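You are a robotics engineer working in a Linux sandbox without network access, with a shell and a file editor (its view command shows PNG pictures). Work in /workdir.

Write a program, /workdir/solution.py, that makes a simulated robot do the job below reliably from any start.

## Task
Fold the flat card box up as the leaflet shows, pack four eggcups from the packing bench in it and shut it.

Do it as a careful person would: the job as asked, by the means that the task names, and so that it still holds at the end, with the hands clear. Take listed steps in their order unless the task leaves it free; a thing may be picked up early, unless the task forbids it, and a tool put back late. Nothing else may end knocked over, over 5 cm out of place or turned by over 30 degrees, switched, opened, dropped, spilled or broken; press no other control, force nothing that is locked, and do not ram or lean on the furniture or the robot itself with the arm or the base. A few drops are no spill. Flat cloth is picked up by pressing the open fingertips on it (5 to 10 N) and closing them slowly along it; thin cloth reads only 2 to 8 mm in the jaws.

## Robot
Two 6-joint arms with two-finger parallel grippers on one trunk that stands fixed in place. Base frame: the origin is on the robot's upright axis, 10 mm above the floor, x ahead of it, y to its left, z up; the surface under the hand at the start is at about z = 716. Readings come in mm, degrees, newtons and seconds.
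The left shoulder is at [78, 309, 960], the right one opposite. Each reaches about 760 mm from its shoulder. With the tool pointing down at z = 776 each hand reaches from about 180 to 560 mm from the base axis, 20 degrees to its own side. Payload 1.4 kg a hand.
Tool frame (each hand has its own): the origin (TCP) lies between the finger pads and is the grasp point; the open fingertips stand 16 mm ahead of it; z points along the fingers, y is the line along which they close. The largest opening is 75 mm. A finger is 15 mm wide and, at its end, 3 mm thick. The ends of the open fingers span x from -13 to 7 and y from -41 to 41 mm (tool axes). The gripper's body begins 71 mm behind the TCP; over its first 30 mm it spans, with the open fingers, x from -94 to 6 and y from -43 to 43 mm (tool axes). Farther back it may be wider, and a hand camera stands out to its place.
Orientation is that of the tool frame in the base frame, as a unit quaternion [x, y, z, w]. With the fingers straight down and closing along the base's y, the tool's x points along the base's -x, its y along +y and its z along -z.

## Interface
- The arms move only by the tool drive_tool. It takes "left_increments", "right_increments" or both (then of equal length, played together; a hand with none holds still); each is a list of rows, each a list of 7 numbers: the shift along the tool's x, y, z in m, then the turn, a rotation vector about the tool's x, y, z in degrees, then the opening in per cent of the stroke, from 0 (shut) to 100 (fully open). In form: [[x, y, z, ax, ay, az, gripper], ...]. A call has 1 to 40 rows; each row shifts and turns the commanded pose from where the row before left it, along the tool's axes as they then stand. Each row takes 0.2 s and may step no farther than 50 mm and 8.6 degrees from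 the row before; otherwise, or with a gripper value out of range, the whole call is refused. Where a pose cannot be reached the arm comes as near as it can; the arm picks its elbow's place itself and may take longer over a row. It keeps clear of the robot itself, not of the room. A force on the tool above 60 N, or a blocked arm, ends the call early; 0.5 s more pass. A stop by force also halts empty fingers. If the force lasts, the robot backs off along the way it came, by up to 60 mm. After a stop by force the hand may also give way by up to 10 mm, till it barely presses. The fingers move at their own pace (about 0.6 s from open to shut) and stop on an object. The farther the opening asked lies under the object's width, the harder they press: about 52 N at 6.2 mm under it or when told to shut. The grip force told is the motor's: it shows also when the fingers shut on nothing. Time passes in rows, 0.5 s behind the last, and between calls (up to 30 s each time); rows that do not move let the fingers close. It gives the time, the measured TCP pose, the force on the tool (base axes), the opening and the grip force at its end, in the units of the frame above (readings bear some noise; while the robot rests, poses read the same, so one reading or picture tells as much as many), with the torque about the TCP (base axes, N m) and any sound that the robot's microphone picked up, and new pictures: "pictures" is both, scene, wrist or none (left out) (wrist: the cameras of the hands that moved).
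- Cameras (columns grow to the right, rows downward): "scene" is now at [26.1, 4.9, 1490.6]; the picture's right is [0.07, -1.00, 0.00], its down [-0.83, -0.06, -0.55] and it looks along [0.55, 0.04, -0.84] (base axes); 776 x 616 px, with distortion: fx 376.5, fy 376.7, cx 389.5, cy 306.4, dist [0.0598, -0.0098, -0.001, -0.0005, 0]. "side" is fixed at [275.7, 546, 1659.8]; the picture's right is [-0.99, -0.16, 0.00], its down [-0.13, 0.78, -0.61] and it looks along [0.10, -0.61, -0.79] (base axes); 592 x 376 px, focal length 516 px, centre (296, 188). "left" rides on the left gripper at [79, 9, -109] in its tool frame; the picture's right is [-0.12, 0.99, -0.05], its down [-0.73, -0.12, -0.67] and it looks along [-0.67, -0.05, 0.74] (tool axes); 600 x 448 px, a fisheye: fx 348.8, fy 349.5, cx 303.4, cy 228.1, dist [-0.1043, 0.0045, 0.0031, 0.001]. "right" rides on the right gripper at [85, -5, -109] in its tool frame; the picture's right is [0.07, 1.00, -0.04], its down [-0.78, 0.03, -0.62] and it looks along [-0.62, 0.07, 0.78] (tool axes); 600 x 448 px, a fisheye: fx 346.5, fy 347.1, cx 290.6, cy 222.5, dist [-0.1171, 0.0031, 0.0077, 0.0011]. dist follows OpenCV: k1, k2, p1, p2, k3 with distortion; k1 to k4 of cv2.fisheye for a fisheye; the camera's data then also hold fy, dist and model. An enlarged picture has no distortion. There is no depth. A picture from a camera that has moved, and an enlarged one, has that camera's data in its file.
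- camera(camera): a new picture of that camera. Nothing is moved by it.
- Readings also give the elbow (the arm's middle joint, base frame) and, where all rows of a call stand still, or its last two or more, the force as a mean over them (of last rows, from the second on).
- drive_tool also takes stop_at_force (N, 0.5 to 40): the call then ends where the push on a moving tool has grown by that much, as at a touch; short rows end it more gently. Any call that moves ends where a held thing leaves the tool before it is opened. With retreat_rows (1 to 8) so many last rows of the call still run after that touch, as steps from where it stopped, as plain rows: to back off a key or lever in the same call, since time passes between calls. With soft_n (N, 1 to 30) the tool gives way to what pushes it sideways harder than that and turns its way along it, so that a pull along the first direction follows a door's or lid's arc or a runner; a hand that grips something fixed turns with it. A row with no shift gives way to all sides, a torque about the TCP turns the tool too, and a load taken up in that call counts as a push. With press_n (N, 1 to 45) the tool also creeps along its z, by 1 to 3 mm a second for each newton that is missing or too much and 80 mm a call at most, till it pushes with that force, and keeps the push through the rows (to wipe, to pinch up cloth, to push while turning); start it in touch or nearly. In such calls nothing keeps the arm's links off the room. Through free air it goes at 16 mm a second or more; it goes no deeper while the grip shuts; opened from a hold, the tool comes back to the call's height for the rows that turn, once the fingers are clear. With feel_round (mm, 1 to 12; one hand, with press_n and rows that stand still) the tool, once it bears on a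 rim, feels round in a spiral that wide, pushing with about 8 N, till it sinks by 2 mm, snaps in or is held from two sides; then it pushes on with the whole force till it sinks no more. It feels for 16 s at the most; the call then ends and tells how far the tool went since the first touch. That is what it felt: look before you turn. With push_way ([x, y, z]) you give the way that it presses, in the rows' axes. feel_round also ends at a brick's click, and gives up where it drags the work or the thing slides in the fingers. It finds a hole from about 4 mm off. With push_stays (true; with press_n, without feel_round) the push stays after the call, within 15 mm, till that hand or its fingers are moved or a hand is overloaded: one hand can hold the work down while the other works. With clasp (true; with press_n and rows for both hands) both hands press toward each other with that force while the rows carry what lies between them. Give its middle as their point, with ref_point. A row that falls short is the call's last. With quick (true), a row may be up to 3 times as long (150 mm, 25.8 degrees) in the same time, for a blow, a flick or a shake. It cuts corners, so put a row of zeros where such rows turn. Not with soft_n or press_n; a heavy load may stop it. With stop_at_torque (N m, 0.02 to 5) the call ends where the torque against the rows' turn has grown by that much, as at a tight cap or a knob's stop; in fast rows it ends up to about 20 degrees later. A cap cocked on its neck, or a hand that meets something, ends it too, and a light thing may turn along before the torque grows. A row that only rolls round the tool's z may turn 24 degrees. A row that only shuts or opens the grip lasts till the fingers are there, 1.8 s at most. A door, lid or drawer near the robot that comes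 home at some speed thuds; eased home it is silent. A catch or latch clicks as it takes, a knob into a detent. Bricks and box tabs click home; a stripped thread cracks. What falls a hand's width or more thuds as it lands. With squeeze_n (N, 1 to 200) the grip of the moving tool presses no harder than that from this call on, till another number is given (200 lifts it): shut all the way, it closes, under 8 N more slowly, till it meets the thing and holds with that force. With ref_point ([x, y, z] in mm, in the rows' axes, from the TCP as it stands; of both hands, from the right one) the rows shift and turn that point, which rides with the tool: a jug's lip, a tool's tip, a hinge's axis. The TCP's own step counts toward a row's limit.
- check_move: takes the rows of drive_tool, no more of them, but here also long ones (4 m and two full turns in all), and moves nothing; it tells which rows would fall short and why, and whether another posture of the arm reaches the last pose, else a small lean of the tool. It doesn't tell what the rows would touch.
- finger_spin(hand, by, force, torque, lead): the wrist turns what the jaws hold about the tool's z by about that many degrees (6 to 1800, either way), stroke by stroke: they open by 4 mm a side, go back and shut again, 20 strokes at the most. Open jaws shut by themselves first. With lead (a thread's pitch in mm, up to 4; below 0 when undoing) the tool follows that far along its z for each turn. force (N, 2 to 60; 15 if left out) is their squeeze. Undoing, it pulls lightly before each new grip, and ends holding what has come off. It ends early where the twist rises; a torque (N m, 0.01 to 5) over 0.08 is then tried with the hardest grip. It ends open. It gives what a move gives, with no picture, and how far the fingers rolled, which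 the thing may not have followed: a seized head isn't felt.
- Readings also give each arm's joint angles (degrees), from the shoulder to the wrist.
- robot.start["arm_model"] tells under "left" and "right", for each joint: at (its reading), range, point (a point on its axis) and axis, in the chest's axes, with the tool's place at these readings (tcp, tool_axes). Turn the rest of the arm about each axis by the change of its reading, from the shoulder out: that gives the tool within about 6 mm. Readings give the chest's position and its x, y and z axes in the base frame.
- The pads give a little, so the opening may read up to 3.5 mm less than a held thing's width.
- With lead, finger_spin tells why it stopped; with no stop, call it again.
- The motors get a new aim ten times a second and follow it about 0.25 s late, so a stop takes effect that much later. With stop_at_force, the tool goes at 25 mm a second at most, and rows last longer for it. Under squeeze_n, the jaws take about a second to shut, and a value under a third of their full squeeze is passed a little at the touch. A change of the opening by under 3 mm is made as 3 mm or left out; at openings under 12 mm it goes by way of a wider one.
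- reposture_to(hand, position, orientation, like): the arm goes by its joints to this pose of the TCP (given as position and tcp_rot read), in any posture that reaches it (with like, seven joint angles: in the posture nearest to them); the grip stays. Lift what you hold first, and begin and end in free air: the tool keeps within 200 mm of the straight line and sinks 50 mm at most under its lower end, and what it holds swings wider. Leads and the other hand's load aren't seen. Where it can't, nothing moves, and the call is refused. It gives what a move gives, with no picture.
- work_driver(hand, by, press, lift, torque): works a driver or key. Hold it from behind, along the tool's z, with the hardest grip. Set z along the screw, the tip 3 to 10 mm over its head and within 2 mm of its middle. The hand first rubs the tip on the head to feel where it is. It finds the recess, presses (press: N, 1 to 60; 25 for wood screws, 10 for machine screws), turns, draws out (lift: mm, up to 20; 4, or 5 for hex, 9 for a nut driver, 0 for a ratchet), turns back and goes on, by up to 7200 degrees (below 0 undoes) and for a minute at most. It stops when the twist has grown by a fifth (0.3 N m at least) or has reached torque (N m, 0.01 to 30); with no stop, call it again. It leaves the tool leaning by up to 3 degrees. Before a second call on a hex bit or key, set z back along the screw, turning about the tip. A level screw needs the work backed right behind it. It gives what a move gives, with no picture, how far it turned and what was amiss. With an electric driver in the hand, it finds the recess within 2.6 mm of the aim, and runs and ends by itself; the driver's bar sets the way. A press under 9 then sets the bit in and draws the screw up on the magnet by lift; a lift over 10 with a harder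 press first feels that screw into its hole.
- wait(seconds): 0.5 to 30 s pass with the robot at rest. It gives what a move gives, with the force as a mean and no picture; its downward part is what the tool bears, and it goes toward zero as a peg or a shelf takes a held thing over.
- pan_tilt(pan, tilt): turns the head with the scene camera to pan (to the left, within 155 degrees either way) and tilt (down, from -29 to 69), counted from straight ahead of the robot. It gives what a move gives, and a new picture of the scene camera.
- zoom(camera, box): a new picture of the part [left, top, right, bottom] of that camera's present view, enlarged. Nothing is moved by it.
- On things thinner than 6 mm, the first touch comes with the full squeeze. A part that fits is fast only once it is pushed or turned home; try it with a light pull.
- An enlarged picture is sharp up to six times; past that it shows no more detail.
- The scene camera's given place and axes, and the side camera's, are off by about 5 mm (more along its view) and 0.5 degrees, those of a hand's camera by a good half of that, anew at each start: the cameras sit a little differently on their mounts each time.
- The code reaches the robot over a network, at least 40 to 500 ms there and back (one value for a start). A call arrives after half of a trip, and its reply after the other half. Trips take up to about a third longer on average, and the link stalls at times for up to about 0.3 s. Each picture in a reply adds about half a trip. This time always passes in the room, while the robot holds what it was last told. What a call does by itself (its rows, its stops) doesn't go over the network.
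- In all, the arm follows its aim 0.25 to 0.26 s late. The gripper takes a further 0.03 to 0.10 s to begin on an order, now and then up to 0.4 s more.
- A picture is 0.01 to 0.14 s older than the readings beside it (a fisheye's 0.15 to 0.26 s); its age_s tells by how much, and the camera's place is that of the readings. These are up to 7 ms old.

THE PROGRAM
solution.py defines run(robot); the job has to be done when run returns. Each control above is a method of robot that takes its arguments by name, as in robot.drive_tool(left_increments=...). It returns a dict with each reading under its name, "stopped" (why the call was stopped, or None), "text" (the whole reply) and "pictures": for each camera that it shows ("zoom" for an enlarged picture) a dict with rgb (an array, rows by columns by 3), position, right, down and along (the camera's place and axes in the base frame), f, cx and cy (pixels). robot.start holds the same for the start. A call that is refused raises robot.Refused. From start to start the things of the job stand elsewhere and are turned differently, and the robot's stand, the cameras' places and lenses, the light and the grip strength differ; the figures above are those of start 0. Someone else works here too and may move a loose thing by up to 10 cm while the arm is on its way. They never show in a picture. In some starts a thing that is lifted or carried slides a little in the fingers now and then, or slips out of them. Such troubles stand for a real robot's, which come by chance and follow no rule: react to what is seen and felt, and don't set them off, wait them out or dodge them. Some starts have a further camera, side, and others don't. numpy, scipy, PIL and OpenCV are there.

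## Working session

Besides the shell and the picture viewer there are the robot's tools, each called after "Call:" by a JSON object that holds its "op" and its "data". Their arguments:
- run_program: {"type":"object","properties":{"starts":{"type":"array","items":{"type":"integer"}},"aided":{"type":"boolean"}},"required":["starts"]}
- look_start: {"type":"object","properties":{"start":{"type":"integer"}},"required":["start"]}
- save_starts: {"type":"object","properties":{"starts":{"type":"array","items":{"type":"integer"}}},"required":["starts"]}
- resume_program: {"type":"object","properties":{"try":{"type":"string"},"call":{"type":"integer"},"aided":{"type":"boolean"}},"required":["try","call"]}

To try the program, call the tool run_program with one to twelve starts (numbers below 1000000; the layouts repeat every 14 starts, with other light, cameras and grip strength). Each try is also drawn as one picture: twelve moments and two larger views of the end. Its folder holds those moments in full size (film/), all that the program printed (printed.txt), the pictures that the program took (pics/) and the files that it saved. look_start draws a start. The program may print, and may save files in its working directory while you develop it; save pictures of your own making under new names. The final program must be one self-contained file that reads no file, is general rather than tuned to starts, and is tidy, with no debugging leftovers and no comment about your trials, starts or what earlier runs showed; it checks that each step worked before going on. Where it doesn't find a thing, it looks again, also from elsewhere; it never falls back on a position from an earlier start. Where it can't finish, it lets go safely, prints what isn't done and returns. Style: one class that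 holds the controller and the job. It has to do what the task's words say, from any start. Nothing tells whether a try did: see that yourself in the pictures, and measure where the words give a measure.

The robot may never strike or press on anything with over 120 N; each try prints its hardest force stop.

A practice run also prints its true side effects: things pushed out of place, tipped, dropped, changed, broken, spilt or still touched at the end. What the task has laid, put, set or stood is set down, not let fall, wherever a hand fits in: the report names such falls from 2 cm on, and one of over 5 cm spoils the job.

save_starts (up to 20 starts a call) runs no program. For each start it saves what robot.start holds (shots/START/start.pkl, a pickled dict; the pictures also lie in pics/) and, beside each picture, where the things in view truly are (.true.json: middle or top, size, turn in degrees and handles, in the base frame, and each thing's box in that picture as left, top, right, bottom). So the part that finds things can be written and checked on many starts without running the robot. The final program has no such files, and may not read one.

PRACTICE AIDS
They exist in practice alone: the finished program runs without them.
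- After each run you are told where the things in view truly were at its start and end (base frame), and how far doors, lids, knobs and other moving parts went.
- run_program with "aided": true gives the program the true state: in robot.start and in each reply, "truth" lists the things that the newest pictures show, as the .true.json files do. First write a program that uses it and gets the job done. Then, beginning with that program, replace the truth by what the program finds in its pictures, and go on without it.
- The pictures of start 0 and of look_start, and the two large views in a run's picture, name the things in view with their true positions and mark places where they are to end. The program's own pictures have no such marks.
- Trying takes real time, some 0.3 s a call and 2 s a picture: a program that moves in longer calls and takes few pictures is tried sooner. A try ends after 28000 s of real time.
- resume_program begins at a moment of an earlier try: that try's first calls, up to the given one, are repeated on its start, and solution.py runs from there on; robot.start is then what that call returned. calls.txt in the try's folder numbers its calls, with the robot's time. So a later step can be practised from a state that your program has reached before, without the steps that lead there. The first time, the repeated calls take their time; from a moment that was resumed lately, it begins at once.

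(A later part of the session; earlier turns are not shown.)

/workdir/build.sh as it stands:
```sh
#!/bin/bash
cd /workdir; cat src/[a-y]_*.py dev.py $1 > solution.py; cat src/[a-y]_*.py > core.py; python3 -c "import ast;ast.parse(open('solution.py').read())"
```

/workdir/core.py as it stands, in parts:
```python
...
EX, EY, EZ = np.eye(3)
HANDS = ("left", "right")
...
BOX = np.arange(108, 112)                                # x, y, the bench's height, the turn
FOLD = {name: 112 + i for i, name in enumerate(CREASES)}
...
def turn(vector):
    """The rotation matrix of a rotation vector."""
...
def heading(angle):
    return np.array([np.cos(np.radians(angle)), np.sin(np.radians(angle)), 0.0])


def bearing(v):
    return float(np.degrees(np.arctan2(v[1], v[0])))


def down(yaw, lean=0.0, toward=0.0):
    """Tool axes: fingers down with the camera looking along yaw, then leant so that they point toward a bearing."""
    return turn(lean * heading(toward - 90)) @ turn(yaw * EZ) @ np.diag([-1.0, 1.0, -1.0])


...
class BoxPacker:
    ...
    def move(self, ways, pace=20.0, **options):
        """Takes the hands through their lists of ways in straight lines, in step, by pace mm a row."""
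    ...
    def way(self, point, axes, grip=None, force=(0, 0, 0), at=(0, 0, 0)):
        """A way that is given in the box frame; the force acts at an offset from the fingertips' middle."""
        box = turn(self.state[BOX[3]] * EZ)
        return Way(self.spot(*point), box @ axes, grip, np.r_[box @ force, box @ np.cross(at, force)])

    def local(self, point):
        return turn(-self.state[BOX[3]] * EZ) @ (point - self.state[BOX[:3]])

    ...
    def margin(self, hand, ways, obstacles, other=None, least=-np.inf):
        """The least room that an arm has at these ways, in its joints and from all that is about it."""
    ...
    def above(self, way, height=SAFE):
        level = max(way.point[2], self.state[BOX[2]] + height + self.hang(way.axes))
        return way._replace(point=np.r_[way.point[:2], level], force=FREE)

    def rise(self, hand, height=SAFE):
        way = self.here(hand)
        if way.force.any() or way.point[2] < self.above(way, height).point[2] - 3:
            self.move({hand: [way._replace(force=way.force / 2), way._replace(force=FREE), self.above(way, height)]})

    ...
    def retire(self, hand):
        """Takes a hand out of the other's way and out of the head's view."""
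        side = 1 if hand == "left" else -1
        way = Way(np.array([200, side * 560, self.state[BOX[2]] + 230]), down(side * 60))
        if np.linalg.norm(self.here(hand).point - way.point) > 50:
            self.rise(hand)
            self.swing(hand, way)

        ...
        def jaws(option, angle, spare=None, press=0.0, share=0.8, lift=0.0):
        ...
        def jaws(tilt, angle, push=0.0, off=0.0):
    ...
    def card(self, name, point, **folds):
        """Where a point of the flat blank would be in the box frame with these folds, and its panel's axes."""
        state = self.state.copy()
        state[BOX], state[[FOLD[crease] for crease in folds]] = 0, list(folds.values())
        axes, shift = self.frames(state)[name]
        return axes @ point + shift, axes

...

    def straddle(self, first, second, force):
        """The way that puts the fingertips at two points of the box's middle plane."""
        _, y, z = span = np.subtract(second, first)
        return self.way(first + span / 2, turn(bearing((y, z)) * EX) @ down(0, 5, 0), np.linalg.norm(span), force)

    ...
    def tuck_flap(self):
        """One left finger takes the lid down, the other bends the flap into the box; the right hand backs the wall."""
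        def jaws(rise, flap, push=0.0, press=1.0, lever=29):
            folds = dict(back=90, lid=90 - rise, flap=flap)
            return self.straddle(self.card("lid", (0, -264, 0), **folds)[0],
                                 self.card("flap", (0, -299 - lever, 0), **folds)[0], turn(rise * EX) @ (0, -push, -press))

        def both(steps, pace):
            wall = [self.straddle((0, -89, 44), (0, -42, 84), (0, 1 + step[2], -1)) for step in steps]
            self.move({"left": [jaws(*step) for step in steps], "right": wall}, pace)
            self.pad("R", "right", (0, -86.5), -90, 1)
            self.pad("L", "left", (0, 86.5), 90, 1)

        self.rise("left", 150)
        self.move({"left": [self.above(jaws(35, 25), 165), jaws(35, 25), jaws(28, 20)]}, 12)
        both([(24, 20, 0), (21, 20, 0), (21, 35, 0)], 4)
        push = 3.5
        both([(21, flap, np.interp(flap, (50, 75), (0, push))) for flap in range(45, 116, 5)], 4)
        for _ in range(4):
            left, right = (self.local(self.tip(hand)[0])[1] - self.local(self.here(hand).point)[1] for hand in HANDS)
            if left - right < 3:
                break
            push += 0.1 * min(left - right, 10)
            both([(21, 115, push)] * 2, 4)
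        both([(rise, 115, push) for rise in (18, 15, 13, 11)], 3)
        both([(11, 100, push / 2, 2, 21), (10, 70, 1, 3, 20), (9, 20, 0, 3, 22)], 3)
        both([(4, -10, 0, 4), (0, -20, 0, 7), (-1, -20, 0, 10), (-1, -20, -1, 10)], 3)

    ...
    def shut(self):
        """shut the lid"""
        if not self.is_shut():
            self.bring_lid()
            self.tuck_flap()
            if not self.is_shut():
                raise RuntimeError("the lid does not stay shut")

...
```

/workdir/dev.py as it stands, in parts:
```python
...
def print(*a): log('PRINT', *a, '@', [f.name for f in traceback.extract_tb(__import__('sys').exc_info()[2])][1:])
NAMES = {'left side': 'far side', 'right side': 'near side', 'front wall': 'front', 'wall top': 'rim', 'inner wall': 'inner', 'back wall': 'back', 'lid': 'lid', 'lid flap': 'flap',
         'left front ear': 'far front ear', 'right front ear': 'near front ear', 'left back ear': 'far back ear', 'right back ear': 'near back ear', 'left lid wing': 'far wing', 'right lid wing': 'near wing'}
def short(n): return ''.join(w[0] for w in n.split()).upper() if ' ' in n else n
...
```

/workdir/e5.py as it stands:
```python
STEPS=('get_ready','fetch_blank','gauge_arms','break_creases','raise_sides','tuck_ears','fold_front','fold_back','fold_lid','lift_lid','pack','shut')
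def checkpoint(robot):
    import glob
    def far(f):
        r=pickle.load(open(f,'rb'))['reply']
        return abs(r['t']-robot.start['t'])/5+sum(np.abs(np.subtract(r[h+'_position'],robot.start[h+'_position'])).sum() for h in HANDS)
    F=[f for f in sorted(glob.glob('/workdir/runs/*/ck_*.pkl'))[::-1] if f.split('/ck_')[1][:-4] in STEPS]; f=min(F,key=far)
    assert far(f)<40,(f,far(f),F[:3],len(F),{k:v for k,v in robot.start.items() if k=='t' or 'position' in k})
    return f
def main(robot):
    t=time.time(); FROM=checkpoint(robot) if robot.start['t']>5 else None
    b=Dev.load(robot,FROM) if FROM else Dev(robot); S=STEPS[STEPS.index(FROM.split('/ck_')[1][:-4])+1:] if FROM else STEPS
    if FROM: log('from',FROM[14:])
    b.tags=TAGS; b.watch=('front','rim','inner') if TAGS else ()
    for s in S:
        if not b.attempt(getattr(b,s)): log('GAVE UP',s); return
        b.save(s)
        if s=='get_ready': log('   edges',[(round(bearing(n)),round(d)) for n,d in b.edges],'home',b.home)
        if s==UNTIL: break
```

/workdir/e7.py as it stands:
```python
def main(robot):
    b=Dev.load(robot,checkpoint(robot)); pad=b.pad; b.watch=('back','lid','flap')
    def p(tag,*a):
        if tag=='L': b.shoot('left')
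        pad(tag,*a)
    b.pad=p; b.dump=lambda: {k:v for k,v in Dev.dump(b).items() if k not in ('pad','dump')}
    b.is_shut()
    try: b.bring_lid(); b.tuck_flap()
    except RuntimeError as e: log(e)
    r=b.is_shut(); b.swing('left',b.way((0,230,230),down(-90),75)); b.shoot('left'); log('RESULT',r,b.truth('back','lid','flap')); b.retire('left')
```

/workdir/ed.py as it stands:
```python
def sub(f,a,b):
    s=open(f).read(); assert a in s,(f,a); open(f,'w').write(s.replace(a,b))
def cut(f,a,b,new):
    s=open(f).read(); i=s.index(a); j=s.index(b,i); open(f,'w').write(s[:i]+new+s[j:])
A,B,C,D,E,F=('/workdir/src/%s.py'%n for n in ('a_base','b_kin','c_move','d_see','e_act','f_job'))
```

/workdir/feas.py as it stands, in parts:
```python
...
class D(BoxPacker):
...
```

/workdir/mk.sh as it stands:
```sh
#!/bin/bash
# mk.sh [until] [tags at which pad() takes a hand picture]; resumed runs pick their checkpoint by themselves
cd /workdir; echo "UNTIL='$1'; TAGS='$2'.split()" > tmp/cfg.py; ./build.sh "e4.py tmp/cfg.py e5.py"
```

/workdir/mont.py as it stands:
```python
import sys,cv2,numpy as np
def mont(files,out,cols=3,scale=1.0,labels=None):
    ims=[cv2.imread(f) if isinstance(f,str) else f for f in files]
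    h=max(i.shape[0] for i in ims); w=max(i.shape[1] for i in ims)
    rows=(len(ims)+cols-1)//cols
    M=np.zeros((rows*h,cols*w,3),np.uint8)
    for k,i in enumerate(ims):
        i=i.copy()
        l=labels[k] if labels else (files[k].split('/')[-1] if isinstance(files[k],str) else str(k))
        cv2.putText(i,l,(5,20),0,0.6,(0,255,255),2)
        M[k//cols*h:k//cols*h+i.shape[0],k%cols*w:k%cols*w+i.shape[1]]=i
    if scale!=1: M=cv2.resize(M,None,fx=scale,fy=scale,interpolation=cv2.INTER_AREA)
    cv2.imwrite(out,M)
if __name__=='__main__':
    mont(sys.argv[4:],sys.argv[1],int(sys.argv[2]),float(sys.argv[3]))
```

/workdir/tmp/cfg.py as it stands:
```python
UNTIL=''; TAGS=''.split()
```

```bash
cd /workdir && cat > tmp/f2.py <<'EOF'
import feas
from feas import *
for x,y,th in ((398,-5,0),(370,-5,0),(435,-15,0),(400,5,4),(400,-15,-4)):
    b=D(R); b.out=[]; b.state[BOX]=(x,y,722,th); b.home=np.array([x,y,th]); b.edges=[(heading(7),200)]
    for n in ('far side','near side','front','rim','inner','far wing','near wing'): b.state[FOLD[n]]=90
    b.state[FOLD['back']]=33;b.state[FOLD['flap']]=60
    for h in HANDS: b.retire(h)
    try: b.shut()
    except RuntimeError as e: print(e, traceback.format_exc().splitlines()[-7:-4], b.local(np.array(eval(str(e).split('reach ')[1].replace('. ','.,')))))
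    print(x,y,th,b.out)
EOF
./mk.sh; ./py tmp/f2.py; cat dev.py; sed -n 1,141p src/b_kin.py
```

```text
the left hand cannot reach [398.  41. 903.] ['    ~~~~~~~~~~~~~~^^', '  File "/workdir/solution.py", line 1172, in tuck_flap', '    self.move({"left": [self.above(jaws(35, 25), 165), jaws(35, 25), jaws(28, 20)]}, 12)'] [  0.  46. 181.]
398 -5 0 []
the left hand cannot reach [370.  41. 903.] ['    ~~~~~~~~~~~~~~^^', '  File "/workdir/solution.py", line 1172, in tuck_flap', '    self.move({"left": [self.above(jaws(35, 25), 165), jaws(35, 25), jaws(28, 20)]}, 12)'] [  0.  46. 181.]
370 -5 0 []
the left hand cannot reach [435.  31. 903.] ['    ~~~~~~~~~~~~~~^^', '  File "/workdir/solution.py", line 1172, in tuck_flap', '    self.move({"left": [self.above(jaws(35, 25), 165), jaws(35, 25), jaws(28, 20)]}, 12)'] [  0.  46. 181.]
435 -15 0 []
the left hand cannot reach [397.  50. 903.] ['    ~~~~~~~~~~~~~~^^', '  File "/workdir/solution.py", line 1172, in tuck_flap', '    self.move({"left": [self.above(jaws(35, 25), 165), jaws(35, 25), jaws(28, 20)]}, 12)'] [  0.1  45.1 181. ]
400 5 4 []
the left hand cannot reach [403.  30. 903.] ['    ~~~~~~~~~~~~~~^^', '  File "/workdir/solution.py", line 1172, in tuck_flap', '    self.move({"left": [self.above(jaws(35, 25), 165), jaws(35, 25), jaws(28, 20)]}, 12)'] [ -0.1  45.1 181. ]
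400 -15 -4 []

import pickle, os, time, traceback
np.set_printoptions(precision=1, suppress=True, linewidth=200)
LOG = open('log.txt', 'a')
import builtins
def log(*a): builtins.print(*a, file=LOG, flush=True)
def print(*a): log('PRINT', *a, '@', [f.name for f in traceback.extract_tb(__import__('sys').exc_info()[2])][1:])
NAMES = {'left side': 'far side', 'right side': 'near side', 'front wall': 'front', 'wall top': 'rim', 'inner wall': 'inner', 'back wall': 'back', 'lid': 'lid', 'lid flap': 'flap',
         'left front ear': 'far front ear', 'right front ear': 'near front ear', 'left back ear': 'far back ear', 'right back ear': 'near back ear', 'left lid wing': 'far wing', 'right lid wing': 'near wing'}
def short(n): return ''.join(w[0] for w in n.split()).upper() if ' ' in n else n
class Dev(BoxPacker):
    ncall = 0; npic = 0
    def call(self, control, **k):
        self.ncall += 1
        r = BoxPacker.call(self, control, **k)
        self.note(r)
        for line in r['text'].split('\n'):
            if not line.startswith(('stops so far', 't:', 'left_', 'right_', 'chest', 'head', 'left joints', 'right joints')) and control not in ('camera', 'zoom'): log('   >>', self.ncall, line[:300])
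        return r
    def note(self, r):
        if not hasattr(self, 'T'): self.T = {}
        self.fresh = set()
        for t in r.get('truth', []):
            if t['name'].startswith('flat'):
                n = NAMES.get(t['name'][14:], t['name'][14:]); self.T[n] = t; self.fresh.add(n)
    def truth(self, *names):
        if '' not in self.T: return ''
        b = self.T['']
        return 'T[%d %d %d %d t%d] ' % (*b['centre'], b['yaw'] % 360 - 180, b['tilt']) + ' '.join('%s=%.1f%s' % (short(n), self.T[n]['now'], '' if n in self.fresh else '?') for n in (names or CREASES) if n in self.T and (names or abs(self.T[n]['now']) > 1))
    def choose(self, hand, options, ways, *a):
        o = BoxPacker.choose(self, hand, options, ways, *a); who = traceback.extract_stack()[-2].name
        if who != 'best':
            m = self.margin(hand, ways(o), self.obstacles(), *a[1:])
            if m < 0: log('   choose', who, hand, o if not isinstance(o, np.ndarray) else '', 'room %.0f' % m, ' '.join('%s%.0f' % p for p in zip(('joint', 'elbow', 'bench', 'box', 'trunk', 'arm'), self.rooms) if p[1] < 6))
        return o
    fits = ()
    def fit(self, p, *a):
        r = BoxPacker.fit(self, p, *a)
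        self.fits = (*self.fits, '%s%d/%d' % (p['camera'][0], *r))
        return r
    def calibrate(self, hand, spots):
        self.fits = (); BoxPacker.calibrate(self, hand, spots); log(self.ncall, 'cal', *self.fits, self.state[BOX], self.truth('lid'))
    def measure(self, cameras, folds):
        self.fits = (); n = self.ncall; pickle.dump(([p['n'] for p in cameras], folds, self.dump()), open('m%03d.pkl' % n, 'wb'))
        self.fresh = set().union(*[p['fresh'] for p in cameras])
        r = BoxPacker.measure(self, cameras, folds)
        d = (self.state[BOX[[0, 1, 3]]] - truebox(self)) if self.fresh and '' in self.T else ''
        pickle.dump((self.T, self.fresh), open('t%03d.pkl' % n, 'wb'))
        log(n, 'LOOK', *self.fits[-len(cameras):], self.state[BOX[[0, 1, 3]]], 'err', d, *['%s=%.0f(%s)' % (short(k), self.state[FOLD[k]], '%.0f' % self.T[k]['now'] if k in self.fresh else '') for k in CREASES if k in folds or (k in self.fresh and abs(self.T[k]['now'] - self.state[FOLD[k]]) > 6)], '' if r else 'LOST')
        return r
    def carry(self, cup, place):
        r = BoxPacker.carry(self, cup, place); log(self.ncall, 'carry', cup[:2], place[:2], r); return r
    def drag(self, place):
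        log(self.ncall, 'drag', np.array(place)); BoxPacker.drag(self, place)
    def gauge_mount(self, hand):
        BoxPacker.gauge_mount(self, hand); log('   mount', hand, self.state[MOUNT[hand]])
    def tell(self, tag, hand, *names):
        log(self.ncall, tag, hand[0], self.local(self.tip(hand)[0]), 'F', turn(-self.state[BOX[3]] * EZ) @ self.felt(hand), self.truth(*names))
    watch = (); tags = ()
    def pad(self, tag, hand, crease, out, side=1):
        if self.watch and tag.split()[0] in self.tags: self.shoot(hand, None if tag == 'L' else (160, 90, 440, 300))
        q = self.joints(hand); L = self.levers(hand, q); Wr = np.linalg.solve(L / STIFFNESS[:, None], self.strain(hand) - self.slack_slopes(hand, q) @ self.slack[hand][0])
        p, A = self.tip(hand); o = heading(out + self.state[BOX[3]])
        p = self.local(p + A[:, 1] * np.sign(A[:, 1] @ o) * side * self.reply[hand + '_opening'] / 2 - A[:, 0] * np.clip(60 * A[2, 0], -7, 6)) - np.r_[crease, 0]; F = self.felt(hand)
        log('    .', self.ncall, tag, 'u %.1f v %.0f z %.1f Fu %.1f Fv %.1f Fz %.1f' % (p @ heading(out), p @ heading(out + 90), p[2], F @ o, F @ np.cross(EZ, o), F[2]), 'g %.1f %.0f' % (self.reply[hand + '_opening'], self.reply[hand + '_grasp_force']), self.truth(*self.watch) if self.fresh else '')
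    def shoot(self, camera, box=None, head=None):
        p = BoxPacker.shoot(self, camera, box, head); p.update(n=self.ncall, fresh=self.fresh)
        cv2.imwrite('p%03d_%s.jpg' % (self.ncall, camera), p['rgb'][..., ::-1], [1, 95])
        pickle.dump((dict(p, rgb=None, red=None), self.dump()), open('p%03d.pkl' % self.ncall, 'wb'))
        return p
    def dump(self): return {k: ({a: b for a, b in v.items() if a not in ('pictures', 'rgb', 'red')} if k in ('reply', 'scene') else v) for k, v in self.__dict__.items() if k not in ('robot', 'last')}
    def save(self, tag):
        pickle.dump(self.dump(), open('ck_%s.pkl' % tag, 'wb')); log('== checkpoint', tag, 'call', self.ncall, 't', self.reply['t'], self.truth())
    @staticmethod
    def load(robot, path):
        b = Dev.__new__(Dev); d = pickle.load(open(path, 'rb')); b.__dict__.update(d[-1] if isinstance(d, tuple) else d); b.robot = robot
        return b
    def play(self, tracks, **o):
        n = len(next(iter(tracks.values()))); g = 999; tg = 999
        for k in list(range(0, n, 3)) + [n - 1]:
            B = [self.balls(h, *(tracks[h][k][:2] if h in tracks else (self.goal[h], self.grip[h]))) for h in HANDS]
            g = min(g, self.gap(*B)); tg = min(tg, *map(self.trunk_gap, B))
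        if g < 15 or tg < 12: log('   !! gap %.0f trunk %.0f' % (g, tg))
        BoxPacker.play(self, tracks, **o)
def run(robot):
    try: main(robot)
    except Exception: log(traceback.format_exc(limit=-4))
    # ------------------------------------------------------------------ kinematics

    def chain(self, hand, q, flaws=None):
        """TCP and tool axes, then each joint's point and axis and each link's turn, at joint angles q."""
        m = self.model[hand]
        axes, shift, points, pivots, links = np.eye(3), np.zeros(3), [], [], []
        for i, (point, axis) in enumerate(zip(m["point"], m["axis"])):
            points.append(axes @ point + shift)
            pivots.append(axes @ axis)
            links.append(axes)
            step = turn(axis * (q[i] - m["at"][i]))
            if flaws is not None:
                shift = shift + axes @ flaws[i, :3]
                step = turn(flaws[i, 3:]) @ step
            shift, axes = shift + axes @ (point - step @ point), axes @ step
        return axes @ m["tcp"] + shift, axes @ m["axes"], np.array(points), np.array(pivots), links

    def weight_torques(self, hand, q):
        """Roughly what the arm's own weight loads its three pitch joints with, in N m."""
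        _, axes, points, pivots, _ = self.chain(hand, q)
        centres = np.array([points[1] + points[2], points[2] + points[3], points[3] + points[5],
                            2 * points[5] + 40 * axes[:, 2]]) / 2
        weights, outward = np.array([14.0, 10.0, 8.0, 7.0]), skew(pivots[1]) @ EZ
        return np.array([weights[j:] @ ((centres[j:] - points[j + 1]) @ outward) for j in range(3)]) / 1000

    def true_pose(self, hand, q):
        """Where the TCP truly is at readings q, by the estimate of the arm's errors."""
        errors = self.state[ARM[hand]]
        bent = q + errors[:6]
        bent[1:4] += errors[6:9] * self.weight_torques(hand, q)
        return self.chain(hand, bent, errors[9:].reshape(6, 6))[:2]

    def error_slopes(self, hand, q, point):
        """How a point that rides on the tool shifts and turns with each of the arm's errors (6 by 45)."""
        _, _, points, pivots, links = self.chain(hand, q)
        joints = np.vstack([np.radians(np.cross(pivots, point - points)).T, pivots.T])
        blocks = [joints, joints[:, 1:4] * self.weight_torques(hand, q)]
        for origin, link in zip(points, links):
            blocks.append(np.block([[link, -np.radians(skew(point - origin)) @ link], [np.zeros((3, 3)), link]]))
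        return np.hstack(blocks)

    def solve(self, hand, point, axes, q=None, pose=None):
        """The joint angles that put the fingertips at point, with these axes as near as may be, and the miss."""
        m = self.model[hand]
        low, high = (m["range"] + (0 if pose else (4, -4))).T
        if q is None:
            way = bearing(point - m["point"][0])
            roll = (way - bearing(np.cross(axes[:, 1], EZ) - axes[:, 0]) + 180) % 360 - 180
            q = np.array([way * m["axis"][0, 2], 45, 90, 40, 90, np.clip(roll, -110, 110) * m["axis"][0, 2]])
        for _ in range(25):
            tcp, now = (pose or self.true_pose)(hand, q)[:2]
            tip = tcp + now @ TIP
            miss = np.r_[point - tip, 30 * np.radians(turn_vector(axes @ now.T))]
            if np.linalg.norm(miss) < 0.02:
                break
            _, _, points, pivots, _ = self.chain(hand, q)
            slopes = np.vstack([np.cross(pivots, tip - points).T, 30 * pivots.T])
            for _ in range(3):
                step = np.degrees(np.linalg.solve(slopes.T @ slopes + np.eye(6), slopes.T @ miss))
                stuck = np.where(step < 0, q <= low, q >= high) & (step != 0)
                if not stuck.any():
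                    break
                slopes[:, stuck] = 0
            last, q = q, np.clip(q + step / max(1, np.abs(step).max() / 25), low, high)
            if np.abs(q - last).max() < 0.003:
                break
        return q, float(np.linalg.norm(miss))

    def read_pose(self, hand):
        return np.array(self.reply[hand + "_position"]), Rotation.from_quat(self.reply[hand + "_tcp_rot"]).as_matrix()

    def joints(self, hand):
        """The joints' readings, made finer by the reading of the tool's pose."""
        tcp, axes = self.read_pose(hand)
        rough = np.array(self.reply[hand + "_joint angles"])[JOINTS]
        return self.solve(hand, tcp + axes @ TIP, axes, rough, self.chain)[0]

    def posture(self, hand):
        """The joint angles without what the load has added to their readings."""
        return self.joints(hand) - FLEX * STIFFNESS * self.strain(hand)

    def tip(self, hand, q=None):
        """Where the fingertips truly are, and the tool's axes."""
        tcp, axes = self.true_pose(hand, self.posture(hand) if q is None else q)
        return tcp + axes @ TIP, axes

    def levers(self, hand, q):
        tcp, axes, points, pivots, _ = self.chain(hand, q)
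        return np.hstack([np.cross(pivots, tcp + axes @ TIP - points), pivots])

    def strain(self, hand):
        """How far each joint is behind what it was told."""
        q, (tcp, axes) = self.joints(hand), self.aim[hand]
        return self.solve(hand, tcp + axes @ TIP, axes, q, self.chain)[0] - q

    def felt(self, hand):
        """The force that the fingertips exert, from how far the soft joints have given way."""
        q, force = self.joints(hand), self.force[hand]
        give = self.levers(hand, q) / STIFFNESS[:, None]
        more = self.strain(hand) - self.slack_slopes(hand, q) @ self.slack[hand][0] - give @ force
        return force[:3] + np.linalg.lstsq(give[:, :3] / LAG[:, None], more / LAG, rcond=None)[0]

    @staticmethod
    def tool_balls(grip):
        """Balls (x, y, z, radius) that cover a hand in its tool frame: 24 for the gripper, then camera and wrist."""
        finger = [(0, 1, 10, 6), (-3, 2, -2, 8), (-3, 5, -18, 10), (-22, 5, -18, 10), (-6, 10, -36, 13),
                  (-34, 8, -36, 13), (-8, 12, -58, 16), (-44, 12, -58, 16), (-80, 12, -60, 16)]
        return np.array([(x, s * (y + grip / 2), z, r) for s in (1, -1) for x, y, z, r in finger]
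                        + [(x, y, -82, 24) for x in (-10, -44, -78) for y in (-27, 27)]
                        + [(87, 0, -120, 24), (50, 0, -122, 12), (25, 0, -122, 12), (0, 0, -122, 12),
                           (-44, 0, -110, 34), (-44, 0, -145, 34), (-44, 0, -178, 34)], float)

    def hang(self, axes):
        """How far the lowest part of a hand with these axes hangs below the middle of its fingertips."""
        balls = self.tool_balls(STROKE)
        return (balls[:, 3] - (balls[:, :3] - TIP) @ axes[2]).max()

    def balls(self, hand, q, grip, pose=None):
        """Balls that cover the hand and then the arm."""
        tcp, axes, points, pivots, _ = self.chain(hand, q)
        tcp, axes = pose or (tcp, axes)
        tool = self.tool_balls(grip)
        tool[:, :3] = tcp + tool[:, :3] @ axes.T
        neck = tcp + axes @ [-44, 0, -206]
        ahead = pivots[4] * np.sign(pivots[4] @ (points[4] - neck))
        above = np.cross(unit(points[3] - points[2]), pivots[2])
        arm = [(*neck + 30 * ahead, 36), (*neck + 65 * ahead, 40), (*(points[3] + points[4]) / 2, 36)]
        arm += [(*points[3] + t * (points[2] + 60 * above - points[3]), 43) for t in np.linspace(0, 1, 8)]
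        arm += [(*points[2] + t * (points[1] - points[2]), 48) for t in np.linspace(0, 1, 7)]
        return np.vstack([tool, arm])

    @staticmethod
    def gap(first, second):
        return (np.linalg.norm(first[:, None, :3] - second[:, :3], axis=2) - first[:, None, 3] - second[:, 3]).min()

    @staticmethod
    def trunk_gap(balls):
        """How far the hand keeps from the plate that carries the arms."""
        x, _, z, r = balls[:34].T
        return (np.hypot(np.maximum(x - 155, 0), np.maximum(z - 850, 0)) - r).min()
```

```bash
cd /workdir && cat > tmp/ed1.py <<'EOF'
from ed import *
sub(E,'''        self.rise("left", 150)
        self.move({"left": [self.above(jaws(35, 25), 165), jaws(35, 25), jaws(28, 20)]}, 12)
''','''        self.move({"left": [self.way((0, y, 162), down(0, 5, 0), 60) for y in (150, 55)] + [jaws(35, 25), jaws(28, 20)]}, 12)
''')
EOF
./py tmp/ed1.py; ./mk.sh; ./py tmp/f2.py
```

```text
398 -5 0 []
370 -5 0 []
the left hand cannot reach [435.  31. 861.] ['    ~~~~~~~~~~~~~~^^', '  File "/workdir/solution.py", line 1171, in tuck_flap', '    self.move({"left": [self.way((0, y, 162), down(0, 5, 0), 60) for y in (150, 55)] + [jaws(35, 25), jaws(28, 20)]}, 12)'] [  0.  46. 139.]
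435 -15 0 []
400 5 4 []
400 -15 -4 []
```

```bash
cd /workdir && cat > tmp/f3.py <<'EOF'
import feas
from feas import *
for x,y,th in ((398,-5,0),(370,-5,0),(440,-22,0),(400,5,4),(400,-15,-4)):
    b=D(R); b.out=[]; b.state[BOX]=(x,y,722,th); b.home=np.array([x,y,th]); b.edges=[(heading(7),200)]
    for n in ('far side','near side','front','rim','inner','far wing','near wing'): b.state[FOLD[n]]=90
    b.state[FOLD['back']]=33;b.state[FOLD['flap']]=60
    for h in HANDS: b.retire(h)
    for t in (5,12,20):
      o=[]
      for rise,flap in ((35,25),(28,20),(21,20),(21,115),(11,115),(4,-10),(-1,-20)):
        folds = dict(back=90, lid=90 - rise, flap=flap)
        first,second=b.card("lid", (0, -264, 0), **folds)[0],b.card("flap", (0, -328, 0), **folds)[0]
        span=second-first
        w=b.way(first + span / 2, turn(bearing(span[1:]) * EX) @ down(0, t, 0), np.linalg.norm(span))
        m=b.margin('left',[w],np.zeros((1,4))); o.append('%d:%.0f%s'%(bearing(span[1:]),m,'jebxta'[b.rooms.argmin()] if m>-10 else ''))
      print(x,y,t,*o)
print(b.model['left']['range'])
EOF
./py tmp/f3.py
```

```text
398 -5 5 23:-34 18:1j 11:18j -28:36t -38:36t 8:29e 8:30e
398 -5 12 23:-0j 18:14j 11:27j -28:36t -38:36t 8:34t 8:34t
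398 -5 20 23:14j 18:26j 11:34t -28:36t -38:36t 8:36t 8:36t
370 -5 5 23:-14 18:7j 11:22j -28:36t -38:36t 8:32t 8:33t
370 -5 12 23:4j 18:17j 11:30j -28:36t -38:36t 8:35t 8:36t
370 -5 20 23:16j 18:28j 11:35t -28:35t -38:29t 8:32t 8:30t
440 -22 5 23:-267 18:-271 11:2j -28:34t -38:36t 8:17e 8:19e
440 -22 12 23:-258 18:-2j 11:17j -28:36t -38:36t 8:26e 8:27e
440 -22 20 23:0j 18:16j 11:27e -28:36t -38:36t 8:33e 8:33e
400 5 5 23:-33 18:2j 11:19j -28:36t -38:36t 8:30j 8:31e
400 5 12 23:-1j 18:13j 11:28j -28:36t -38:36t 8:34t 8:35t
400 5 20 23:12j 18:25j 11:34t -28:36t -38:36t 8:36t 8:36t
400 -15 5 23:-39 18:-1j 11:16j -28:36t -38:36t 8:27e 8:28e
400 -15 12 23:-1j 18:13j 11:26j -28:36t -38:36t 8:33e 8:33e
400 -15 20 23:15j 18:26j 11:33t -28:36t -38:36t 8:36t 8:36t
[[-148.  173.]
 [ -88.  118.]
 [  20.  175.]
 [ -88.   88.]
 [   2.  178.]
 [-118.  118.]]
```

```bash
cd /workdir && cat > tmp/ed1.py <<'EOF'
from ed import *
sub(E,"return self.way(first + span / 2, turn(bearing((y, z)) * EX) @ down(0, 5, 0), np.linalg.norm(span), force)",
"axes = turn(bearing((y, z)) * EX) @ down(0, tilt, 0)\n        return self.way(first + span / 2 + 0.1 * tilt * EZ, axes, np.linalg.norm(span), force)")
sub(E,"def straddle(self, first, second, force):","def straddle(self, first, second, force, tilt=5):")
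sub(E,"turn(rise * EX) @ (0, -push, -press))","turn(rise * EX) @ (0, -push, -press), 15)")
sub(E,"[jaws(35, 25), jaws(28, 20)]","[jaws(34, 35), jaws(28, 25)]")
EOF
./py tmp/ed1.py; ./mk.sh; ./py tmp/f2.py; ./build.sh "e4.py tmp/cfg.py e5.py e7.py"
```

```text
398 -5 0 []
370 -5 0 []
435 -15 0 []
400 5 4 []
400 -15 -4 []
```

Call:
{"op": "resume_program", "data": {"try": "076_start146", "call": 623, "aided": true}}

```text
start 146: the program ran to its end; ended at 1649 s after 33 calls; force stops 0; side effects: none; picture: runs/081_start146/film.png
truly, at the start (base frame, mm): flat card box middle [439.0, -276.0, 720.0], turned -158.0 degrees; eggcup middle [508.0, -35.0, 735.0], turned 118.0 degrees; flat card box inside top [439.0, -278.0, 722.0], turned -158.0 degrees; eggcup middle [390.0, 91.0, 735.0], turned 72.0 degrees; eggcup middle [507.0, 83.0, 735.0], turned -160.0 degrees; eggcup middle [368.0, -44.0, 735.0], turned -20.0 degrees; flat card box right front ear middle [297.0, -213.0, 720.0], turned to -0.0 degrees (shut 90.0, open 0.0); flat card box front wall middle [396.0, -172.0, 720.0], turned to -0.0 degrees (shut 90.0, open 0.0); flat card box wall top middle [385.0, -146.0, 720.0], turned to -0.0 degrees (shut 90.0, open 0.0); flat card box inner wall middle [374.0, -119.0, 720.0], turned to -0.0 degrees (shut 90.0, open 0.0); flat card box right side middle [339.0, -317.0, 720.0], turned to -0.0 degrees (shut 90.0, open 0.0); paperweight middle [355.0, 709.0, 765.0], turned -6.0 degrees; flat card box left front ear middle [495.0, -131.0, 720.0], turned to -0.0 degrees (shut 90.0, open 0.0); flat card box left side middle [538.0, -235.0, 720.0], turned to -0.0 degrees (shut 90.0, open 0.0); folded green t-shirt middle [309.0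, 727.0, 748.0]; folded green t-shirt middle [315.0, 721.0, 728.0]
truly, at the end (base frame, mm): flat card box middle [392.0, 3.0, 720.0], turned 179.0 degrees; eggcup middle [427.0, 33.0, 738.0], turned -173.0 degrees; flat card box inside top [392.0, 2.0, 722.0], turned 179.0 degrees; eggcup middle [356.0, -33.0, 738.0], turned -135.0 degrees; eggcup middle [431.0, -37.0, 738.0], turned 102.0 degrees; eggcup middle [365.0, 36.0, 738.0], turned 37.0 degrees; paperweight middle [355.0, 709.0, 765.0], turned -6.0 degrees; folded green t-shirt middle [309.0, 727.0, 748.0]; folded green t-shirt middle [315.0, 721.0, 728.0]
truly, parts that move: flat card box right front ear turns from 90 (shut) to 0 (open) degrees: -0 at the start, -0 to 89.6 on the way, 89.6 at the end; flat card box front wall turns from 90 (shut) to 0 (open) degrees: -0 at the start, -0 to 89.5 on the way, 89.5 at the end; flat card box wall top turns from 90 (shut) to 0 (open) degrees: -0 at the start, -0 to 86.2 on the way, 86 at the end; flat card box inner wall turns from 90 (shut) to 0 (open) degrees: -0 at the start, -0 to 93.1 on the way, 93.1 at the end; flat card box right side turns from 90 (shut) to 0 (open) degrees: -0 at the start, -0 to 89.7 on the way, 89.7 at the end; flat card box left front ear turns from 90 (shut) to 0 (open) degrees: -0 at the start, -0 to -0 on the way, -0 at the end; flat card box left side turns from 90 (shut) to 0 (open) degrees: -0 at the start, -0 to 89.7 on the way, 89.7 at the end; flat card box lid flap turns from 90 (shut) to 0 (open) degrees: 60.1 at the start, 60 to 112.2 on the way, 85.1 at the end
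```

```bash
cd /workdir; ls runs | tail -3; cat runs/081*/log.txt | cut -c1-200; ls runs/081*/ | head -50
```

```text
079_start146
080_start146
081_start146
   lid (33, 4, 60) 152 232 [31.4  0.4 61.3]
   lid (45, 22, 60) 0 270 [45. 22. 60.]
   lid (50, 45, 60) 0 199 [50. 45. 60.]
    . 631 R u -5.2 v -4 z 33.6 Fu 0.7 Fv 0.3 Fz -2.0 g 75.0 0 T[392 2 720 -1 t0] back=90.5 lid=55.1 flap=60.0
    . 632 L u 3.6 v 5 z 40.4 Fu -0.4 Fv -0.2 Fz 0.6 g 0.0 42 T[392 2 720 -1 t0] back=90.5 lid=55.1 flap=60.0
    . 635 R u -1.8 v -9 z 42.2 Fu 1.4 Fv 0.1 Fz 0.3 g 63.0 0 T[392 2 720 -1 t0] back=90.5 lid=68.7 flap=60.0
    . 636 L u 8.7 v 8 z 104.0 Fu 0.2 Fv -0.2 Fz -1.1 g 63.0 0 T[392 2 720 -1 t0] back=90.5 lid=68.7 flap=60.0
    . 637 R u -5.2 v -8 z 45.0 Fu -1.2 Fv 0.2 Fz 1.0 g 63.0 1 T[392 2 720 -1 t0] back=89.8 lid=73.3 flap=110.6
    . 638 L u -16.6 v 10 z 75.5 Fu -3.0 Fv 0.2 Fz 0.5 g 37.1 1 T[392 2 720 -1 t0] back=89.8 lid=73.3 flap=110.6
    . 639 R u -5.2 v -8 z 45.0 Fu -1.2 Fv 0.2 Fz 1.0 g 63.0 0 T[392 2 720 -1 t0] back=89.7 lid=83.0 flap=112.2
    . 640 L u -15.6 v 10 z 49.5 Fu -3.7 Fv -0.0 Fz -0.3 g 37.1 1 T[392 2 720 -1 t0] back=89.7 lid=83.0 flap=112.2
    . 641 R u -3.3 v -7 z 45.2 Fu 1.8 Fv 0.0 Fz 0.9 g 63.0 0 T[392 7 720 -2 t0] back=87.1 lid=85.6 flap=91.6
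    . 642 L u 8.9 v 11 z 70.5 Fu 0.8 Fv -0.3 Fz -1.7 g 57.0 0 T[392 7 720 -2 t0] back=87.1 lid=85.6 flap=91.6
    . 643 R u -0.5 v -7 z 43.3 Fu 2.1 Fv 0.1 Fz 1.2 g 63.0 0 T[392 7 720 -2 t0] back=87.7 lid=94.6 flap=85.1
    . 644 L u 17.0 v 10 z 57.6 Fu 1.1 Fv -0.0 Fz -7.4 g 63.8 0 T[392 7 720 -2 t0] back=87.7 lid=94.6 flap=85.1
   lid (88, 80, 80) 118 207 [89.6 87.7 80. ]
   lid (88, 94, 85) 150 200 [85.  97.4 85. ]
RESULT True T[392 3 720 -1 t0] back=87.7 lid=94.6 flap=85.1
calls.txt
film
film.png
log.txt
p624.pkl
p624_scene.jpg
p632.pkl
p632_left.jpg
p636.pkl
p636_left.jpg
p638.pkl
p638_left.jpg
p640.pkl
p640_left.jpg
p642.pkl
p642_left.jpg
p644.pkl
p644_left.jpg
p653.pkl
p653_scene.jpg
p655.pkl
p655_left.jpg
pics
printed.txt
solution.py
```

```bash
cd /workdir && ./py mont.py tmp/a.png 3 0.75 runs/081*/p63{6,8}_left.jpg runs/081*/p64{0,2,4}_left.jpg runs/081*/p655_left.jpg; ./py v1.py 076 2>&1 | tail -25 | cut -c1-200
```

```text
076s140:315 FFE=-20(-3) | 076s140:335 FFE=-31(-42) | 076s140:357 NFE=-20(-39) | 076s141:353 NFE=-55(-37) | 076s142:364 NFE=-20(-39) | 076s143:319 NFE=109(-20) | 076s146:339 NFE=-18(-37) | 076s146:538 
129 cases 104s FS n39 -0.5±0.5 inner n28 -2.1±1.1 FW n8 -0.1±0.9 flap n8 -1.3±2.3 NS n36 0.6±1.1 NW n8 -0.0±2.1 FFE n14 1.7±1.3 FBE n14 0.2±0.8 NFE n12 2.0±5.4 NBE n12 -0.1±0.3 front n22 0.9±0.3 back 
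```

View /workdir/tmp/a.png

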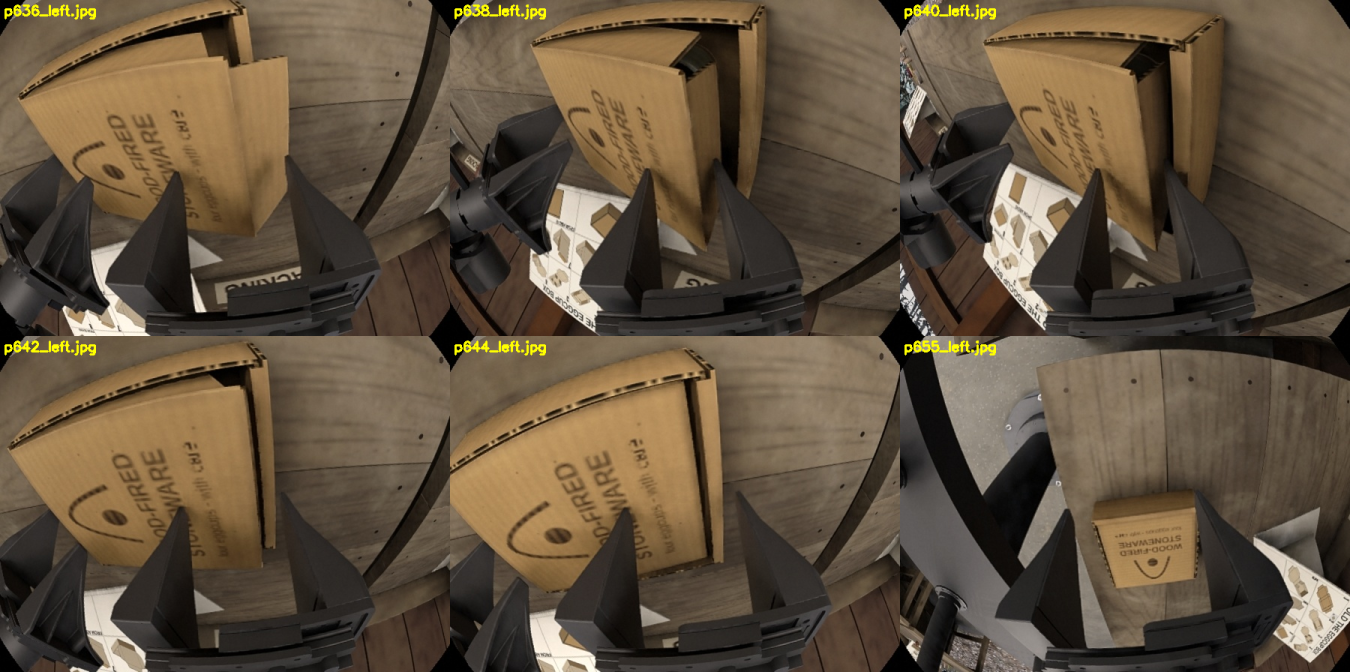

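```bash
cd /workdir && ./mk.sh; ./py feas.py 398,-5,0 | sed 's/[a-z_]*:AIM[-0-9]* *//g'; rm -rf tmp/src_082; cp -r src tmp/src_082; cat sum.sh lg.sh
```

```text
398.0 -5.0 0.0 prise:-1t 
#!/bin/bash
# sum.sh NNN : checkpoints reached and troubles of each start of a run
cd /workdir; for d in runs/$1_*; do echo "## $d: $(grep -o 'checkpoint [a-z_]* call [0-9]*' $d/log.txt | awk '{printf "%s %s, ", substr($2,1,9), $4}')"; grep -E 'PRINT|GAVE|Error|heard' $d/log.txt | sed 's/; the commanded pose is now the measured one//; s/a move was cut short: //; s/PRINT While//' | cut -c1-170 | uniq -c | tr -s ' ' | head -${2:-4}; done
#!/bin/bash
# lg.sh [run prefix] : compact log
cd /workdir; d=$(ls -d runs/${1}* | tail -1); cat $d/log.txt | tr -s ' ' | sed 's/\[ /[/g; s/ \]/]/g; /^ \. /s/ T\[.*//' | grep -vE '^ [~^]+$|^ real|stops so far'; date +%T
```

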